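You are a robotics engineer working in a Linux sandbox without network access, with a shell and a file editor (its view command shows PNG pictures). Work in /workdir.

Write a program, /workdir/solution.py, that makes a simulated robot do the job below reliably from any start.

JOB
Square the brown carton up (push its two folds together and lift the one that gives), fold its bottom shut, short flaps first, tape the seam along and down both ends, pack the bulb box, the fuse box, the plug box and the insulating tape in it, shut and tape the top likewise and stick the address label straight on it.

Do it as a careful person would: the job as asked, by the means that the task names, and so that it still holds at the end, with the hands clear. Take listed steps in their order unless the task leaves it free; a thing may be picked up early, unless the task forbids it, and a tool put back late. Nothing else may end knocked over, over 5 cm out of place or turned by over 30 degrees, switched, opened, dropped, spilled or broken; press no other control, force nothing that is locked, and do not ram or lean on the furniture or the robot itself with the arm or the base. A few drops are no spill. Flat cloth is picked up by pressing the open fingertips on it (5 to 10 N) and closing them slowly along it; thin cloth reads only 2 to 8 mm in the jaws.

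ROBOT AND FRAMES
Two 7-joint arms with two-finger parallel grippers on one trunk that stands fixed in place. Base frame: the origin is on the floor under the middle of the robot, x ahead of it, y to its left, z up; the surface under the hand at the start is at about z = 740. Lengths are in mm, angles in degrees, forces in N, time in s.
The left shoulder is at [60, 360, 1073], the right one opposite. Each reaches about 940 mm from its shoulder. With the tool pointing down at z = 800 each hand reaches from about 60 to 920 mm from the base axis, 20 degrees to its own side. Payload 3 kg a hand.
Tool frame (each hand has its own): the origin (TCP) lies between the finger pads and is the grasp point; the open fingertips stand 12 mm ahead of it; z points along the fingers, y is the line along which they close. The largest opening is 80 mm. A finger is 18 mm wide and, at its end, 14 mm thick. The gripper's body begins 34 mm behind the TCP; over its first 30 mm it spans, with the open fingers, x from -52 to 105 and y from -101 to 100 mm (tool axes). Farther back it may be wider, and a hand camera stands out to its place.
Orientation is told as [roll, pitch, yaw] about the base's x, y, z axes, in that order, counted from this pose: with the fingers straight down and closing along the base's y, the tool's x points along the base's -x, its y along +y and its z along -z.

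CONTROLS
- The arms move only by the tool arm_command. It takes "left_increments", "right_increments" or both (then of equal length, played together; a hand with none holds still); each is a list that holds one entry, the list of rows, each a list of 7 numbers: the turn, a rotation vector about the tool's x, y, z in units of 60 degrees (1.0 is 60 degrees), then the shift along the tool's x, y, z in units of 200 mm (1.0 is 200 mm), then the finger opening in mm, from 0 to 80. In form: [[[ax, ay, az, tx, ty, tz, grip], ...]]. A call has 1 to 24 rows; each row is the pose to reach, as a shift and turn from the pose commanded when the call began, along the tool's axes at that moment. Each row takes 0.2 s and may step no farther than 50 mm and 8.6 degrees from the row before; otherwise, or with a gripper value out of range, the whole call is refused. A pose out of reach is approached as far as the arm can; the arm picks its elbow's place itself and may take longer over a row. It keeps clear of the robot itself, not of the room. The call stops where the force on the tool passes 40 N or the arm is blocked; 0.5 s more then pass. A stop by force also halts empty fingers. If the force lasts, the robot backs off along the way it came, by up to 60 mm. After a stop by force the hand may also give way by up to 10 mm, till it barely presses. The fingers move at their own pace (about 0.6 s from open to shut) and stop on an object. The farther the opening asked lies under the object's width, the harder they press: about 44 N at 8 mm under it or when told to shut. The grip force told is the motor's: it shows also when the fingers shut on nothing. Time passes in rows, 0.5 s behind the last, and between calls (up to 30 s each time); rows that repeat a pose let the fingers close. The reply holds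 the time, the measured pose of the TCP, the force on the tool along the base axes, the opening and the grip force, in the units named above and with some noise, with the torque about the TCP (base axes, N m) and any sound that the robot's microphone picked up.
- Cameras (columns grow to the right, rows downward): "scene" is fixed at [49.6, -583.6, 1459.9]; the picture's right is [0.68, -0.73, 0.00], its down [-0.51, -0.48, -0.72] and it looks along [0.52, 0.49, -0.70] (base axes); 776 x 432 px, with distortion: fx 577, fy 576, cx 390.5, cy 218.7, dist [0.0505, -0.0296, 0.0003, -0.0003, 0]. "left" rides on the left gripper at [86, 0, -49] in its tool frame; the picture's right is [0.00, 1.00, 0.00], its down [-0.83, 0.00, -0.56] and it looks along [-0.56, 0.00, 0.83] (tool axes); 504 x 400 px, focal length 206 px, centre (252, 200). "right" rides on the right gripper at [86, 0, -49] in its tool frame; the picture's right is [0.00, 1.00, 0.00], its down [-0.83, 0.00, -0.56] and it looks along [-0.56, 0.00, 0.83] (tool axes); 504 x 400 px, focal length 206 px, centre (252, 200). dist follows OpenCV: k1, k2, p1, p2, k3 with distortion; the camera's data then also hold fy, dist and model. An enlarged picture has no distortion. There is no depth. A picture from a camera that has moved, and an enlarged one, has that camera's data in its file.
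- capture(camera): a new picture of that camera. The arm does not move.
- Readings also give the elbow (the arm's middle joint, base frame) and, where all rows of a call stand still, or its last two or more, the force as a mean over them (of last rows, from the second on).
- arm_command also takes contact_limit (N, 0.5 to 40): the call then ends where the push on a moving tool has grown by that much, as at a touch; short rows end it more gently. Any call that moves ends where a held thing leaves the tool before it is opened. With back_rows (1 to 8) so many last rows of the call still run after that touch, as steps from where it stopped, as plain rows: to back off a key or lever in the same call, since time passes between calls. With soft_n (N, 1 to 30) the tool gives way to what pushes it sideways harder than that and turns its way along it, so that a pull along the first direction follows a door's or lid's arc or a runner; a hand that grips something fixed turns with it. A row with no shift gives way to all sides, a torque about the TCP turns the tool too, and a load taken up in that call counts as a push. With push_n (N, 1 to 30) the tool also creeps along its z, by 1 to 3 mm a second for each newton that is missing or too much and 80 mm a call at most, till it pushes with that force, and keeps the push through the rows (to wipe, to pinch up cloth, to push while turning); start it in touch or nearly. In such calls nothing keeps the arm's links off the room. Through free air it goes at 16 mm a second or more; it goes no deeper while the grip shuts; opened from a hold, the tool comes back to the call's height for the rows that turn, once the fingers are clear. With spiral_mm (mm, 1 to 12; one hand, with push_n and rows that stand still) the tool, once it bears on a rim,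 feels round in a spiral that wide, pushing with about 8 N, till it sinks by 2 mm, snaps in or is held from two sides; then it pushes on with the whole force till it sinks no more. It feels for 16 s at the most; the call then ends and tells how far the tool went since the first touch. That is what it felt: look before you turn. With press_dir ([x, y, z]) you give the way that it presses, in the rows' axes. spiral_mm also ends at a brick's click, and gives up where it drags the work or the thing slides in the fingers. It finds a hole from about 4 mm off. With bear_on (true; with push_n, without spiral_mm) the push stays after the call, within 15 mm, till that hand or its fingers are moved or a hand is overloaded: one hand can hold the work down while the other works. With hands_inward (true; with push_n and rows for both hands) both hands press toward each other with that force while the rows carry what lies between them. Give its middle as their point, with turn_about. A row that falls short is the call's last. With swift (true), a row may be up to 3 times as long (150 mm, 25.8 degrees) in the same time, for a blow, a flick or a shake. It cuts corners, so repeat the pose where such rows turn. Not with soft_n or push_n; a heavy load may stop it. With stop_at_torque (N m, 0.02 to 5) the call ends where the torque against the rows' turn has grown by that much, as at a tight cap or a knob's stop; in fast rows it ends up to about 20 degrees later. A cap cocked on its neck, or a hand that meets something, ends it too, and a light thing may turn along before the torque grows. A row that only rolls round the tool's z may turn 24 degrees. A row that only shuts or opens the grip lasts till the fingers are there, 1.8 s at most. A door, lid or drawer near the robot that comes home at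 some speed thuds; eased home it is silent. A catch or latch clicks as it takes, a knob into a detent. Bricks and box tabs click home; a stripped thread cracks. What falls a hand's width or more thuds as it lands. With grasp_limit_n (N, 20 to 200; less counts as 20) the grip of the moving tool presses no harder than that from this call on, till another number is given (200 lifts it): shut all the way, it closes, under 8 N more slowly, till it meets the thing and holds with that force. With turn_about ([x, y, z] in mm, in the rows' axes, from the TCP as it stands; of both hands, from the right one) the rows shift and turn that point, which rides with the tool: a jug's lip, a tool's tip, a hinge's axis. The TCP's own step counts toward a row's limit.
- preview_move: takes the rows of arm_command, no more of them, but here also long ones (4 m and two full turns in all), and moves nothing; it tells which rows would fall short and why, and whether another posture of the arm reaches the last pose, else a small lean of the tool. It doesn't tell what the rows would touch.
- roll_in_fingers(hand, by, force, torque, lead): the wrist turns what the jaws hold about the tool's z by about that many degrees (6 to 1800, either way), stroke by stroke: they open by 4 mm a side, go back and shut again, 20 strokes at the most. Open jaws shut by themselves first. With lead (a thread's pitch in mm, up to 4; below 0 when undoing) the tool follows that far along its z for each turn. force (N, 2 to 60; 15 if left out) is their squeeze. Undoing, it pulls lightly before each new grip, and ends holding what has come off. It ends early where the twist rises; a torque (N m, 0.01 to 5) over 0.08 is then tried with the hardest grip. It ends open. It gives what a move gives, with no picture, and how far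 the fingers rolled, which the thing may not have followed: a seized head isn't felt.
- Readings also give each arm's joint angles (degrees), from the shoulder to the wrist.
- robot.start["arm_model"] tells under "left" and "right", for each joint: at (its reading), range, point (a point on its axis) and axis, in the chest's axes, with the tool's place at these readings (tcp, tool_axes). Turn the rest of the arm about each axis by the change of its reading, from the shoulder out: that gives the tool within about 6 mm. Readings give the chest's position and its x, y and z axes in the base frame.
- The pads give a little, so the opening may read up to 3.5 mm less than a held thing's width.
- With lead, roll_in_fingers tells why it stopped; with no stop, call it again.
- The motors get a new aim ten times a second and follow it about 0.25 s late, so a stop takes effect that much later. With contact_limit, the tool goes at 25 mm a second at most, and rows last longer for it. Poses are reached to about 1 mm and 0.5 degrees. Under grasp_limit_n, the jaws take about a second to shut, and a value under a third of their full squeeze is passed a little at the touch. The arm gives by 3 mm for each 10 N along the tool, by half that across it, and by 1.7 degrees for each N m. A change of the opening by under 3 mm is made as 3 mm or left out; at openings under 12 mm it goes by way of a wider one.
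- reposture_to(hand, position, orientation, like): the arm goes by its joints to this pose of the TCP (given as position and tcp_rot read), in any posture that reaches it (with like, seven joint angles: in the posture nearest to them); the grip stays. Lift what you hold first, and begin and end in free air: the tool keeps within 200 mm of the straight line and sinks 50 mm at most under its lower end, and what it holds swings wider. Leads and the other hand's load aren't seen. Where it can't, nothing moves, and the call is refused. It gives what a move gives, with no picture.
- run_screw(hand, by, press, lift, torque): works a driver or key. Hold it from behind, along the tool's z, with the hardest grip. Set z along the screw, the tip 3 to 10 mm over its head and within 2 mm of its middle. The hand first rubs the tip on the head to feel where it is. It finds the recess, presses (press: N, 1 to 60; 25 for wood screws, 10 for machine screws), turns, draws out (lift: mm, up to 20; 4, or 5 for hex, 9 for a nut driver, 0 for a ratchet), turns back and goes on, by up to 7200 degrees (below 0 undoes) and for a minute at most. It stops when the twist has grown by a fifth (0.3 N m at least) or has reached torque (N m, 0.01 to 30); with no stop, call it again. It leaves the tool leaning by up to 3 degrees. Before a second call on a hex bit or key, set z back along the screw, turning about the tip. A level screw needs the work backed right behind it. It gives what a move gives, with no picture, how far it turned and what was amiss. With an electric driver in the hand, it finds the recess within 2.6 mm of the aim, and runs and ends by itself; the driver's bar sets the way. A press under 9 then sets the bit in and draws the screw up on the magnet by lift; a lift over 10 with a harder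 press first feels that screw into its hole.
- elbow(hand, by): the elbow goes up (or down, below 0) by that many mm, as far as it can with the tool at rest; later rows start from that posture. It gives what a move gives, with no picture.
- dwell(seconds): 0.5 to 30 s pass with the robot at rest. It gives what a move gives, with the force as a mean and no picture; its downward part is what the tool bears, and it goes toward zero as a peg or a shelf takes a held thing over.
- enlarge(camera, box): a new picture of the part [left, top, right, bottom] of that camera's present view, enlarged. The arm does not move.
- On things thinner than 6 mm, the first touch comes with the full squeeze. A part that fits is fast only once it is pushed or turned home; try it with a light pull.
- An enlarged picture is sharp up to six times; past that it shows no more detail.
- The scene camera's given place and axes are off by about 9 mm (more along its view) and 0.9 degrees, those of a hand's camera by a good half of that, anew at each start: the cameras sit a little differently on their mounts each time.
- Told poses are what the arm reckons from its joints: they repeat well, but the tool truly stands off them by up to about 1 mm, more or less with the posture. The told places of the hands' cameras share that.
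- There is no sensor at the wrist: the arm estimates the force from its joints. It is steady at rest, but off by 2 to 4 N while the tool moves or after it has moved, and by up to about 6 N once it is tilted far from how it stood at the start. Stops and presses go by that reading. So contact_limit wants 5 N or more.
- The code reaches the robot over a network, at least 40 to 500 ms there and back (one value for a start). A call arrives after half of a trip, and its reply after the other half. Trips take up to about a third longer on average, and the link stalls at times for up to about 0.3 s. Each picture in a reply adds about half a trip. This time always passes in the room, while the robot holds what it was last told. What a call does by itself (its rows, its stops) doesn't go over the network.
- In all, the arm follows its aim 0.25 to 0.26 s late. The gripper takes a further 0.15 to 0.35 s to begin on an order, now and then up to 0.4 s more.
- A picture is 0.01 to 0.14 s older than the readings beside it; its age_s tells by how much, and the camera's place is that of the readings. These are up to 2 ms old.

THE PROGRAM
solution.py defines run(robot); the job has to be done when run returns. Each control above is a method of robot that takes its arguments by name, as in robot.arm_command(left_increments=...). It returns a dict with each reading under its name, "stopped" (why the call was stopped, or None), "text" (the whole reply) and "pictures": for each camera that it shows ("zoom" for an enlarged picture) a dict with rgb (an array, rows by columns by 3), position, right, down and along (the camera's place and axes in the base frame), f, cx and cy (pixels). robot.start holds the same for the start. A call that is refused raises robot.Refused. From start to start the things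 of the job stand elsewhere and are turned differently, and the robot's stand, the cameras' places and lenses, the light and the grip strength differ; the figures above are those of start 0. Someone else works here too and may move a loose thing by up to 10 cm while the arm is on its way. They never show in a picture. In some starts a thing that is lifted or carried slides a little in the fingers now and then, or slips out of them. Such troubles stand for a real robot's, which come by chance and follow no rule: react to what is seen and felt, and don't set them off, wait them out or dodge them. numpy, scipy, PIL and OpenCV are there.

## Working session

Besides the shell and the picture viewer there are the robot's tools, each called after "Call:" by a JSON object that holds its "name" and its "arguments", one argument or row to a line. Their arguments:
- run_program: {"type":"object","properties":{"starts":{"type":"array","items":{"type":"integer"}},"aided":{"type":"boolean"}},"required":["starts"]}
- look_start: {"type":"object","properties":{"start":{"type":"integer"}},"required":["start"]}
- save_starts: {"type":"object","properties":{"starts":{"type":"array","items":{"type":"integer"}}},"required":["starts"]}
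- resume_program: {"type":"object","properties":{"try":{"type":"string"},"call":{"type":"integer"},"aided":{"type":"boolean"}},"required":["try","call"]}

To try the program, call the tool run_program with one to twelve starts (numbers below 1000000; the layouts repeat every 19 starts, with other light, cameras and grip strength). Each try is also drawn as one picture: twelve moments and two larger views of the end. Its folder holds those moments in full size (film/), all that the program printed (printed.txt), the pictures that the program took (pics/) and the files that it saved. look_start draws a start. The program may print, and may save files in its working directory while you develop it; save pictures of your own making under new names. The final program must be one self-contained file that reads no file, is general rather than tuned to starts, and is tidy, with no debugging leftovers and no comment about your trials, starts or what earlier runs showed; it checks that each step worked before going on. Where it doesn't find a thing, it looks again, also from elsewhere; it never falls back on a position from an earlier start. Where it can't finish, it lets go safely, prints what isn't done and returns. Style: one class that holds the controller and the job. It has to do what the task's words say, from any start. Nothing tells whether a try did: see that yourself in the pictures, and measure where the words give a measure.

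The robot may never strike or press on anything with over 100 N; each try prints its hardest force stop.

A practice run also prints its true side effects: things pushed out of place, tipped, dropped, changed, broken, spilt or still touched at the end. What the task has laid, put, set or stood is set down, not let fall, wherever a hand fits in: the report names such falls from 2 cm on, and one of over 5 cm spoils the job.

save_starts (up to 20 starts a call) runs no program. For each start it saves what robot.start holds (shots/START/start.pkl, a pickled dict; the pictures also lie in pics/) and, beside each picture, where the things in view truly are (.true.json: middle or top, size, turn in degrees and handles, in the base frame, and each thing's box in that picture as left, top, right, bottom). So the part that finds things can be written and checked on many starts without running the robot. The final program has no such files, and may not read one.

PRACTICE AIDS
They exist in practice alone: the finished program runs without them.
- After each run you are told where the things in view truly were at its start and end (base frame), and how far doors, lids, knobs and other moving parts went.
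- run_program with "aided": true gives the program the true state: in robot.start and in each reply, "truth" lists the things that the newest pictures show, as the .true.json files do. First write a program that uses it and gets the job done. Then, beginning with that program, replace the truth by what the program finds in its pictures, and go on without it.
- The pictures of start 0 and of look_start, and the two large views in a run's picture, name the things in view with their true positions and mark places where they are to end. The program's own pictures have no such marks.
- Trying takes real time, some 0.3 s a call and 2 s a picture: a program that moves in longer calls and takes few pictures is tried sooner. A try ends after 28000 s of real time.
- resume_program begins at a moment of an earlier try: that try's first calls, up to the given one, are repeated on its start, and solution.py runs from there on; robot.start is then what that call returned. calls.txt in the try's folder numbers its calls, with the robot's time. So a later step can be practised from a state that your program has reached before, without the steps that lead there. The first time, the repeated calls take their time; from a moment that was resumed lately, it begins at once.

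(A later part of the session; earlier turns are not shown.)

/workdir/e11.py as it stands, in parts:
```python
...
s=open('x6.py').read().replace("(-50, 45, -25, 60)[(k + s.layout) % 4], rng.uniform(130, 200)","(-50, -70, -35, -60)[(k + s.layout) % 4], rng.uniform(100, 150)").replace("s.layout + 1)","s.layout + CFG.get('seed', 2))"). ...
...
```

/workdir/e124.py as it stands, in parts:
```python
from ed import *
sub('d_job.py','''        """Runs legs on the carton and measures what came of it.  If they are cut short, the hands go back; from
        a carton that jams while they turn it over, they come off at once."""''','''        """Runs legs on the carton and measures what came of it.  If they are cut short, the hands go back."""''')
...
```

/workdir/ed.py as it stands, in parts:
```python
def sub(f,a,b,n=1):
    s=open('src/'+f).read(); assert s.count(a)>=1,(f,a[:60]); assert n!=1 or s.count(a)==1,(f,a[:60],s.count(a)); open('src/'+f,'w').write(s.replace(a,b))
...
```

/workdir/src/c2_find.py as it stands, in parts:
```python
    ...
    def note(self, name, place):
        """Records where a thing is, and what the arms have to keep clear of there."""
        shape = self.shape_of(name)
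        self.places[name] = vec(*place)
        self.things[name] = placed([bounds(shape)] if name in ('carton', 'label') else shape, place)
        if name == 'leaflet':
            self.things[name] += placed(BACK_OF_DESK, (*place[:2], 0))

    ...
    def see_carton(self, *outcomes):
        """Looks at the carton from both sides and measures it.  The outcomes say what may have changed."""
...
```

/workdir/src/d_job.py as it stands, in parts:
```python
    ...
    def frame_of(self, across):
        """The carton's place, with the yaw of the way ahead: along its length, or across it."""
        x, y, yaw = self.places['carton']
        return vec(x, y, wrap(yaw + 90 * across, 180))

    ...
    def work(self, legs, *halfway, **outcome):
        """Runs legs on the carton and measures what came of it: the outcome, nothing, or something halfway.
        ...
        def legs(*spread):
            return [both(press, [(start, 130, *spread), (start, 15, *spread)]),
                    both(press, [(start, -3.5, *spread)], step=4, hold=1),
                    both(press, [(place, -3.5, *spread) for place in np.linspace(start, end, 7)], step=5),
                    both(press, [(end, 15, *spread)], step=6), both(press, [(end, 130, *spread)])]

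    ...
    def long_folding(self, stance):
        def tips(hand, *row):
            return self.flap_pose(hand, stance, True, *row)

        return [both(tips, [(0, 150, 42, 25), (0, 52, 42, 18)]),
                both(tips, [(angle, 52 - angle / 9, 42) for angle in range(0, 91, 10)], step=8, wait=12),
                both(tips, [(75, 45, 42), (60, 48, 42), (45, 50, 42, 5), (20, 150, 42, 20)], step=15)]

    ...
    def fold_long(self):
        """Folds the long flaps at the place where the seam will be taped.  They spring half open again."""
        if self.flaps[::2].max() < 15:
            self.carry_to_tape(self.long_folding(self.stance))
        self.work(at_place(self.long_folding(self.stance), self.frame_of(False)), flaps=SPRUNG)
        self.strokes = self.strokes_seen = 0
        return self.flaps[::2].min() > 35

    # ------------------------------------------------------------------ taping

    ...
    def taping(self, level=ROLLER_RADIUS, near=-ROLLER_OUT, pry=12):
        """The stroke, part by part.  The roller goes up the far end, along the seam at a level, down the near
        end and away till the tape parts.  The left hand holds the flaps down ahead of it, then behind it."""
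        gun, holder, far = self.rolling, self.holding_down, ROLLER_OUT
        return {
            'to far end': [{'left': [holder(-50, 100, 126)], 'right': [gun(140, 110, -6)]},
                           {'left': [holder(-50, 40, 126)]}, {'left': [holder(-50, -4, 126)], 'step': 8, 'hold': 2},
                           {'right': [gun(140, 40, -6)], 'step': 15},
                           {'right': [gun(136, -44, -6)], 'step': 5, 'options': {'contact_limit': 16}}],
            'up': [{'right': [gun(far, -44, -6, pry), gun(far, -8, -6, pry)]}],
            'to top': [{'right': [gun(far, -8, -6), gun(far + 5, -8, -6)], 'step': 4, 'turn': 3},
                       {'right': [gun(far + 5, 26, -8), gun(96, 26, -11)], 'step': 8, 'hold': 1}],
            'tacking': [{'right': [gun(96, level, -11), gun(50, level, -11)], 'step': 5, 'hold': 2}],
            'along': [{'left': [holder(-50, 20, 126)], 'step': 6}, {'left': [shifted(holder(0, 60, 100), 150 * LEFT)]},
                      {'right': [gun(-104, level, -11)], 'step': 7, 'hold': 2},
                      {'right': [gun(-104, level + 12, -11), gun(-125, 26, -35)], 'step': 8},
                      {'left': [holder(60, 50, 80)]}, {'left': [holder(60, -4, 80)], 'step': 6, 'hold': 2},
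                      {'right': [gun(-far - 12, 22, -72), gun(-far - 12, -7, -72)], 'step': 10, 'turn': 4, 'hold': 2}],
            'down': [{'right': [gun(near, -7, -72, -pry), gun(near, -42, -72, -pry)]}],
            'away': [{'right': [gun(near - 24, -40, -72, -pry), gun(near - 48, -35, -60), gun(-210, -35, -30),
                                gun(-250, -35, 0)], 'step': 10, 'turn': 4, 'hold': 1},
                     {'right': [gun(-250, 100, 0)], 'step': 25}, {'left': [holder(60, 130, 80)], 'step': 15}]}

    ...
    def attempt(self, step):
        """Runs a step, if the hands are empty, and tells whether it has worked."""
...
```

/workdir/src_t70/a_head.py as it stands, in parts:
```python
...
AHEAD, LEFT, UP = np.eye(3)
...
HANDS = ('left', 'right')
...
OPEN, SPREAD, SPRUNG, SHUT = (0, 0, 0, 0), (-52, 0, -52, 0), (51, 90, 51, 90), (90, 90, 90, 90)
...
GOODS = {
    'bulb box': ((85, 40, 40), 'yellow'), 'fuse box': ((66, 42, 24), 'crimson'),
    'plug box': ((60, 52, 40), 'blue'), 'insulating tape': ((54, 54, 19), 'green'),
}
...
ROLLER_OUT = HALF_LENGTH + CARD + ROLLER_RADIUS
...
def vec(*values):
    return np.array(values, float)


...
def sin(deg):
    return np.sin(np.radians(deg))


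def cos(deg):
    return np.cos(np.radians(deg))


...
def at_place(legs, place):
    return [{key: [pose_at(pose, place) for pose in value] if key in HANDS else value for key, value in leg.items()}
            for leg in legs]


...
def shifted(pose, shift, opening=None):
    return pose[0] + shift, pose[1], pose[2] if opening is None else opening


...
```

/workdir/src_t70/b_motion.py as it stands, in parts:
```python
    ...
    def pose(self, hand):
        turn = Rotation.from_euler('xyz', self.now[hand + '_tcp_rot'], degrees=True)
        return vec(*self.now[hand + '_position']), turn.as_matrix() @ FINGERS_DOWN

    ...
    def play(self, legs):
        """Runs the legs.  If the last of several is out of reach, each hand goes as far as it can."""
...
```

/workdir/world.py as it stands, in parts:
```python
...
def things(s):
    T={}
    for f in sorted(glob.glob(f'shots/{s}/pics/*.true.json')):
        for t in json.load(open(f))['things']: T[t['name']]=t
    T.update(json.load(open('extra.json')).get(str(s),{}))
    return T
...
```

```bash
cd /workdir && grep -n "def see_carton" -A48 src/c2_find.py; cat x82.py x83.py | cut -c1-220
```

```text
228:    def see_carton(self, *outcomes):
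229-        """Looks at the carton from both sides and measures it.  The outcomes say what may have changed."""
230-        before = dict(stance=self.stance, place=self.places['carton'], skew=self.skew, flaps=self.flaps)
231-        guesses = [dict(before, **outcome) for outcome in outcomes or ({},)]
232-        boxes = [placed([bounds(carton_shape(g['stance'], g['skew'], g['flaps']))], g['place'])[0] for g in guesses]
233-        self.things['carton'] = boxes
234-        target = boxes[0][0] + 10 * UP
235-        distance, elevation = (440, 62) if guesses[0]['skew'] > 60 else (400, 55)
236-        legs = [{'left': [self.camera_pose(target * UP, distance, -62, elevation)],
237-                 'right': [self.camera_pose(target * UP, distance, 58, elevation)]}]
238-        places = [(*target[:2], turn) for turn in (0, -15, 15, -30, 30)]
239-        costs = self.rate(legs, places, but=())[0] + (0, 1, 1, 2, 2)
240-        for index in costs.argsort()[:3]:
241-            self.perform(at_place(legs, places[index]))
242-            fits = []
243-            for reach, turn in ((30, 10), (140, 60)):
244-                shown = [i for i, box in enumerate(boxes) if reach > 100 or np.linalg.norm(box[0] - boxes[0][0]) < 45]
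245-                views = [self.look(hand, [boxes[i] for i in shown], reach + 10) for hand in HANDS]
246-                fits += [self.measure_carton(views, reach, turn, **guesses[i]) for i in shown]
247-                quality, state = max(fits, key=lambda fit: fit[0])
248-                if quality > (0.65 if reach < 100 else 0.52):
249-                    return self.note_carton(**state)
250-        raise RuntimeError('cannot find the carton')
251-
252-    def note_carton(self, stance, place, skew, flaps):
253-        self.stance, self.skew, self.flaps = stance, skew, vec(*flaps)
254-        self.note('carton', place)
255-
256-    def measure_carton(self, views, reach, turn, stance, place, skew, flaps):
257-        """Fits the carton's place, its skew and its upper flaps to the views.  Gives how well, and these."""
258-        def build(values):
259-            return placed(carton_shape(stance, values[3], values[4:]), values[:3]), None
260-
261-        flat = skew > 80
262-        spread = (15, 15, 8, 0.01 if flat else 4, *[0.01 if flat or np.allclose(flaps, SHUT, 0, 1) else 10] * 4)
263-        hits = self.search(views, carton_shape(stance, skew, flaps), place, reach, turn, 12)
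264-        fits = [self.fit(views, build, [*found, skew, *flaps], spread, self.obstacles('carton'), (14, 9, 5, 3))
265-                for _, found in [(0, place)] + hits]
266-        return max(((good.sum() / (seen.sum() + 20), dict(stance=stance, place=v[:3], skew=v[3], flaps=v[4:]))
267-                    for v, seen, good in fits), key=lambda fit: fit[0], default=(0, None))
268-

class Exp(Dev):
    def wall(s):
        s.L.capture(camera='right'); T = s.L.truth
        return next((180 - T[k]['now'] if 'back' in k else T[k]['now']) for k in ('left wall', 'right wall', 'back wall') if T[k]['n'] == s.L.n)
    def run(s):
        l, r = s.pose('left')[0], s.pose('right')[0]
        here = vec(*(l + r)[:2] / 2, np.degrees(np.arctan2(*(l - r)[1::-1])) - 90); s.trail = []
        s.aim = {h: (*s.pose(h), 40) for h in HANDS}
        def go(lean, force, up, step=3):
            s.play(at_place([both(lambda h: shifted(s.fold_pose(h, 2, 0, lean, force, 0), up * UP), [()], step=step, turn=3, hold=2)], here))
            F = vec(*s.now['left_force']) - s.now['right_force']
            return F @ heading(here[2] + 90) / 2
        for lean, up in (((0, 0), 0), ((0, 0), 8), ((8, 0), 8), ((0, -8), 8), ((8, -8), 8), ((-8, 8), 8), ((16, -16), 8), ((0, -16), 0)):
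            go((0, 0), 12, 0); go((0, 0), 12, up); go(lean, 12, up); out = []
            for force in range(16, 50, 4):
                F = go(lean, force, up); w = s.wall(); out.append('%.0f:%.1f' % (F, w))
                if w > 5 or F > 34: break
            s.log(lean, up, *out)
            go(lean, 12, up); go((0, 0), 12, up); go((0, 0), 12, 0); go((0, 0), -6, 0); s.log('  free', s.wall())

class Exp(Dev):
    def run(s):
        s.aim = {h: (*s.pose(h), 80) for h in HANDS}; s.trail = []
        s.note('label', (738, 99, 8)); s.note_carton('lying', (529, -319, -100), 17.7, OPEN)
        play = s.play
        def stepwise(legs):
            for leg in legs:
                play([leg])
                if len(legs) > 5: s.peek('', 'scene')
        s.play = stepwise
        s.log(s.square_up())
```

```bash
cd /workdir && cp -r src src_133 && python3 - <<'E'
from ed import *
sub('d_job.py', """        self.work(at_place(self.long_folding(self.stance), self.frame_of(False)), flaps=SPRUNG)
        self.strokes = self.strokes_seen = 0
        return self.flaps[::2].min() > 35
""", """        self.work(at_place(self.long_folding(self.stance), self.frame_of(False)),
                  {'flaps': (37, 90, 51, 90)}, {'flaps': (51, 90, 37, 90)}, flaps=SPRUNG)
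        self.strokes = self.strokes_seen = 0
        return self.flaps[::2].min() > 30
""")
sub('d_job.py', """        end and away till the tape parts.  The left hand holds the flaps down ahead of it, then behind it.\"\"\"
        gun, holder, far = self.rolling, self.holding_down, ROLLER_OUT
        return {
            'to far end': [{'left': [holder(-50, 100, 126)], 'right': [gun(140, 110, -6)]},
                           {'left': [holder(-50, 40, 126)]}, {'left': [holder(-50, -4, 126)], 'step': 8, 'hold': 2},
""", """        end and away till the tape parts.  The left hand holds the flaps down ahead of it, then behind it.  It comes
        in from the side of the flap that stands more open.\"\"\"
        gun, holder, far = self.rolling, self.holding_down, ROLLER_OUT
        aside = np.clip(112 * (sin(self.flaps[0]) - sin(self.flaps[2])), -24, 24) * LEFT
        aside *= np.sign(cos(self.places['carton'][2] - self.frame_of(False)[2]))
        return {
            'to far end': [{'left': [shifted(holder(-50, 100, 126), aside)], 'right': [gun(140, 110, -6)]},
                           {'left': [shifted(holder(-50, 62, 126), aside), holder(-50, 40, 126), holder(-50, -4, 126)],
                            'step': 8, 'hold': 2},
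""")
E
grep -n "^LEFT\|^UP\|LEFT.*=" src/a_head.py | head -3
cat > x85.py <<'E'

class Exp(Dev):
    def setup(s):
        s.aim = {h: (*s.pose(h), 80) for h in HANDS}; s.trail = []
        for g in GOODS: s.things.pop(g, None)
        s.packed = set(GOODS); s.stance, s.skew, s.flaps = 'upright', -2, vec(*SPRUNG)
        s.note('label', (738, 99, 8)); s.note('carton', (581.1, -65.8, 30.2))
    def run(s):
        s.setup(); legs = at_place(s.long_folding('upright'), s.frame_of(False))
        s.play(legs[2:]); s.see_carton({'flaps': SPRUNG}, {}, {'flaps': (37, 90, 51, 90)}, {'flaps': (51, 90, 37, 90)})
        s.strokes = s.strokes_seen = 0
        s.log('result', s.attempt(s.tape))
E
python3 mk.py from=126_start165:1 exp=x85.py
```

```text
15:AHEAD, LEFT, UP = np.eye(3)
159:    return moved(panels, UP * (MIDDLE_LEVEL[stance] - TABLE), about(LEFT, -90 if stance == 'on end' else 0))
126_start165 call 60
```

Call:
{"name": "resume_program", "arguments": {
  "try": "124_start165",
  "call": 617,
  "aided": true
}}

```text
start 165: the program ran to its end; ended at 1501 s after 100 calls; force stops 0; side effects: none; picture: runs/134_start165/film.png
truly, at the start (base frame, mm): brown carton middle [621.0, -154.0, 742.0], turned -91.0 degrees; bulb box middle [577.0, 95.0, 760.0], turned 3.0 degrees; brown carton inside top [576.0, -153.0, 818.0], turned -91.0 degrees; fuse box middle [505.0, 190.0, 752.0], turned -87.0 degrees; plug box middle [641.0, 180.0, 760.0], turned -59.0 degrees; insulating tape middle [575.0, 21.0, 749.0], turned -105.0 degrees; address label middle [738.0, 99.0, 815.0], turned -82.0 degrees; brown carton back bottom flap middle [529.0, -302.0, 751.0], turned to 0.0 degrees (shut 90.0, open 0.0); brown carton right bottom flap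 middle [533.0, -337.0, 744.0], turned to -0.0 degrees (shut 90.0, open 0.0); brown carton front bottom flap middle [532.0, -152.0, 742.0], turned to 0.0 degrees (shut 90.0, open 0.0); brown carton left bottom flap middle [537.0, -117.0, 748.0], turned to 0.0 degrees (shut 90.0, open 0.0); brown carton back wall middle [618.0, -304.0, 751.0], turned to 178.0 degrees (shut 90.0, open 0.0); brown carton right wall middle [618.0, -339.0, 744.0], turned to 2.0 degrees (shut 90.0, open 0.0); brown carton left wall middle [622.0, -119.0, 748.0], turned to 2.0 degrees (shut 90.0, open 0.0); brown carton back top flap middle [707.0, -305.0, 751.0], turned to 0.0 degrees (shut 90.0, open 0.0); label feeder middle [764.0, 102.0, 777.0], turned -82.0 degrees
truly, at the end (base frame, mm): brown carton middle [540.0, -1.0, 792.0], turned 31.0 degrees; address label middle [738.0, 99.0, 815.0], turned -82.0 degrees; brown carton left top flap middle [519.0, -103.0, 839.0], turned to 90.0 degrees (shut 90.0, open 0.0); brown carton left wall middle [487.0, -124.0, 792.0], turned to 88.1 degrees (shut 90.0, open 0.0); brown carton back top flap middle [605.0, -97.0, 843.0], turned to 90.3 degrees (shut 90.0, open 0.0); brown carton back wall middle [624.0, -130.0, 792.0], turned to 91.9 degrees (shut 90.0, open 0.0); brown carton front top flap middle [560.0, -34.0, 843.0], turned to 90.3 degrees (shut 90.0, open 0.0); brown carton left bottom flap middle [519.0, -103.0, 745.0], turned to 89.7 degrees (shut 90.0, open 0.0); brown carton right wall middle [678.0, -8.0, 792.0], turned to 88.1 degrees (shut 90.0, open 0.0); red tape gun middle [657.0, -498.0, 769.0], turned 16.0 degrees
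truly, parts that move: brown carton back bottom flap turns from 90 (shut) to 0 (open) degrees: 0 at the start, 0 to 0 on the way, 0 at the end; brown carton right bottom flap turns from 90 (shut) to 0 (open) degrees: -0 at the start, -0 to 89.7 on the way, 89.7 at the end; brown carton front bottom flap turns from 90 (shut) to 0 (open) degrees: 0 at the start, 0 to 90 on the way, 90 at the end; brown carton left bottom flap turns from 90 (shut) to 0 (open) degrees: 0 at the start, 0 to 89.7 on the way, 89.7 at the end; brown carton back wall turns from 90 (shut) to 0 (open) degrees: 178 at the start, 91.9 to 178 on the way, 91.9 at the end; brown carton right wall turns from 90 (shut) to 0 (open) degrees: 2 at the start, 2 to 88.1 on the way, 88.1 at the end; brown carton left wall turns from 90 (shut) to 0 (open) degrees: 2 at the start, 2 to 88.1 on the way, 88.1 at the end; brown carton back top flap turns from 90 (shut) to 0 (open) degrees: 0 at the start, 0 to 90.3 on the way, 90.3 at the end
```

```bash
cd /workdir && grep '^# ' runs/134_start165/log.txt; cat runs/134_start165/printed.txt | tail -5; grep -v 'capture\|enlarge' runs/134_start165/log.txt | sed -E 's/ T\[[^]]*\]//g; s/ q\[[^]]*\]//g' | awk '/^# gun/{p=1} p' | head -12 | cut -c1-200
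```

```text
# carton upright [580.8 -64.1 30.2] moved [-0.3 1.7 0 ] err [-0.2 -1.1 0.2] skew -2.0 [52 86 38 90] up0.78 up0.78 up0.77 up0.89 W88/92/88 F38/89/51/90 z792.0 tilt90
# near tape gun True [3.8 -6.7 1.6] [608.6 -529.7 16.2] err [1.9 2.6 -0.8] q0.38
# gun True [23 -8 16.6] true [23.8 -7.6 16.9] g32
# tail pry 3.0 rips 3 w 22.0
# felt 7 w 22.0
# felt 4 w 22.0
# tail pry 1.5 rips 2 w 22.0
# near tape gun True [2.9 1.6 -0.4] [611.5 -528.2 15.8] err [2.4 2.3 -0.2] q0.34
# carton upright [581.8 -66.8 31.3] moved [1 -2.7 1.1] err [-0.2 -1.3 0.3] skew -1.7 [90 90 90 90] up0.75 W88/92/88 F90/90/90/90 z792.0 tilt90
# tape 1 True 3
# tape -1 True 3
# result True
# gun True [23 -8 16.6] true [23.8 -7.6 16.9] g32
92 repostu t1365   |l [471 -36 1020] [11 -17 -19] F[1 0 0] w80.0 g0
93 repostu t1367   |l [530 -75 959] [0 -28 -24] F[-1 0 0] w80.0 g0
94 repostu t1368   |r [717 17 1126] [21 72 -40] F[-3 -1 -3] w22.0 g32
95 arm_com t1369   |l [530 -74 959] [0 -28 -24] F[0 1 0] w80.0 g0 |r [717 17 1127] [21 72 -40] F[-3 -1 -3] w22.0 g32
96 arm_com t1373   |l [540 -91 860] [0 -28 -24] F[-1 0 8] w79.6 g0
97 arm_com t1375   |r [717 17 1057] [21 72 -40] F[-2 0 -1] w22.0 g32
98 arm_com t1379 {'contact_limit': 16}  |r [714 15 974] [21 72 -40] F[-2 0 -2] w22.0 g32
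99 arm_com t1381   |r [705 9 973] [20 72 -40] F[-3 1 -3] w22.0 g32
100 arm_com t1382   |r [705 10 973] [16 72 -44] F[-2 1 -2] w22.0 g32
101 arm_com t1383   |r [706 10 974] [16 73 -46] F[1 2 -3] w22.0 g32 >>heard: rip
102 arm_com t1386   |r [706 10 991] [15 73 -46] F[2 2 -3] w22.0 g32 >>heard: rip
```

```bash
cd /workdir && grep '^# ' runs/126_start165/log.txt | tail -12 | cut -c1-250; cat runs/126_start165/printed.txt | tail; sed -n '/def attempt/,/def steps/p' src/d_job.py; sed -n '/def let_go/,/def attempt/p' src/d_job.py | head -60
```

```text
# LETGO None
# carton lying [529.1 -319.1 -99.9] moved [-0.2 -0 0.2] err [-1.4 -0.6 0.1] skew 17.9 [-3 0 2 18] ly0.88 W72/108/72 F-/-0/0/0 z742.0 tilt0
# PHASE 1 squaring the carton
# station [537 -252.3 -10 ]
# FAIL ValueError('cannot convert float NaN to integer') square_up:1364/dragging:1330/cost_of:1263/rate:621/rows_between:293
# LETGO None
# carton lying [529.1 -319.2 -99.8] moved [-0.1 -0.1 0.1] err [-1.4 -0.7 0.2] skew 17.9 [-0 6 3 19] ly0.88 W72/108/72 F-/-0/0/0 z742.0 tilt0
# PHASE 1 squaring the carton
# station [537 -252.3 -10 ]
# FAIL ValueError('cannot convert float NaN to integer') square_up:1364/dragging:1330/cost_of:1263/rate:621/rows_between:293
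# LETGO None
# carton lying [529 -319.4 -99.8] moved [-0 -0.2 -0 ] err [-1.5 -0.9 0.2] skew 17.7 [-0 11 3 19] ly0.87 W72/108/72 F-/-0/0/0 z742.0 tilt0
Trouble: the carton did not stay square
solution.py:1321: RuntimeWarning: invalid value encountered in multiply
  return touching(place * (1, 1, 0) + yawed(place[2]) @ spot + (top + height) * UP,
solution.py:293: RuntimeWarning: invalid value encountered in subtract
  count = int(max(max(np.linalg.norm(goal[0] - last[hand][0]) / step,
Trouble: cannot convert float NaN to integer
Trouble: cannot convert float NaN to integer
Trouble: cannot convert float NaN to integer
Not done: squaring the carton, standing it up, folding the short bottom flaps, folding the long bottom flaps, taping the bottom, putting the tape gun back, tipping it on end, tipping it upright, spreading the flaps, packing the bulb box, packing the fuse box, packing the plug box, packing the insulating tape, raising the flaps, folding the short top flaps, folding the long top flaps, taping the top, sticking the label on, putting the tape gun back.
    def attempt(self, step):
        """Runs a step, if the hands are empty, and tells whether it has worked."""
        for action in [step] * (not self.held) + [self.let_go] * 2:
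            try:
                return bool(action())
            except (RuntimeError, ValueError, LookupError, self.robot.Refused) as trouble:
                print(f'Trouble: {trouble}')
        return False

    def steps(self):
    def let_go(self):
        """Takes the hands off the work, puts back what they hold, and finds what they have dropped."""
        self.now = self.robot.dwell(seconds=1)
        self.rise()
        if self.held:
            hand, name, put_back = self.held
            if name == 'label' or self.holds(hand):
                put_back()
            else:
                self.grip(hand, 80, grasp_limit_n=200)
                self.empty(hand)
                self.places[name] = vec(*self.aim[hand][0][:2], 0)
                self.find_again(name)
        if self.desk:
            self.see_carton()

    def attempt(self, step):
```

```bash
cd /workdir && python3 mk.py final && awk 'length>120{print FILENAME": "FNR": "length}' solution.py; python3 -m pyflakes solution.py 2>&1 | head; grep -n "print(" solution.py; grep -n -i "start [0-9]\|trial\|debug\|earlier run\|truth\|open(" solution.py | head; wc -l solution.py; cat smoke.py | head -30
```

```text
python3.13: No module named pyflakes
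1154:                print(f'Trouble: {trouble}')
1255:            print(f'Backing off: {trouble}')
2335:            print(f'The label sits {abs(place[2]):.0f} degrees askew.')
2400:                print(f'Trouble: {trouble}')
2424:                print('Not done: ' + ', '.join(name for name, _ in steps[number:-1]) + '.')
2430 solution.py
"""smoke.py RUN CALL : runs solution.py (dev build) on a kinematic fake robot from the joint angles at that call"""
import sys,re,glob,os,pickle,json
from dry2 import *
d=glob.glob(f'runs/{sys.argv[1]}*')[0]; n=int(sys.argv[2]); lay=int(d.split('start')[1])%19
st=pickle.load(open(f'shots/{lay}/start.pkl','rb')); F=Fake(st); P0=Packer(F)
for l in open(d+'/log.txt'):
    if l[0]!='#' and int(l.split()[0])<=n:
        for h,q in re.findall(r'\|([lr]) \[.*?q\[([^]]*)\]',l):
            h='left' if h=='l' else 'right'; q=vec(*map(float,q.split())); p,R,_,_=P0.forward(h,q[None]); F.put(h,q,p[0],R[0])
T=json.load(open('truth19.json'))[str(lay)]; F.r['truth']=list(T.values()); F.start=F.r
pic=st['pictures']['left']
F.capture=lambda camera:dict(text='',pictures={camera:pic},truth=F.r['truth']); F.enlarge=lambda camera,box:dict(text='',pictures={'zoom':pic},truth=F.r['truth'])
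G={}; exec(open('solution.py').read(),G); os.makedirs('/tmp/sm',exist_ok=True); os.chdir('/tmp/sm')
C=G.get('Exp',G['Dev'])
class S(C):
    def measure_carton(s,*a): return True
    def find_near(s,*a): return 0
    def measure_gun(s,*a): return True
P=F.P=S(F); P.run(); print('ok calls',F.n,'bad',F.bad)
```

```bash
cd /workdir && cp solution.py final_135.py && cp -r src src_135 && python3 - <<'E'
import ast,collections,re
s=open('solution.py').read(); t=ast.parse(s)
names=[n.name for n in ast.walk(t) if isinstance(n,ast.FunctionDef)]+[x.id for n in t.body if isinstance(n,ast.Assign) for tt in n.targets for x in ast.walk(tt) if isinstance(x,ast.Name)]
print([n for n in set(names) if len(re.findall(r'\b'+n+r'\b',s))<2])
print([n.name for n in t.body if isinstance(n,ast.ClassDef)])
E
```

```text
['__init__']
['Packer']
```

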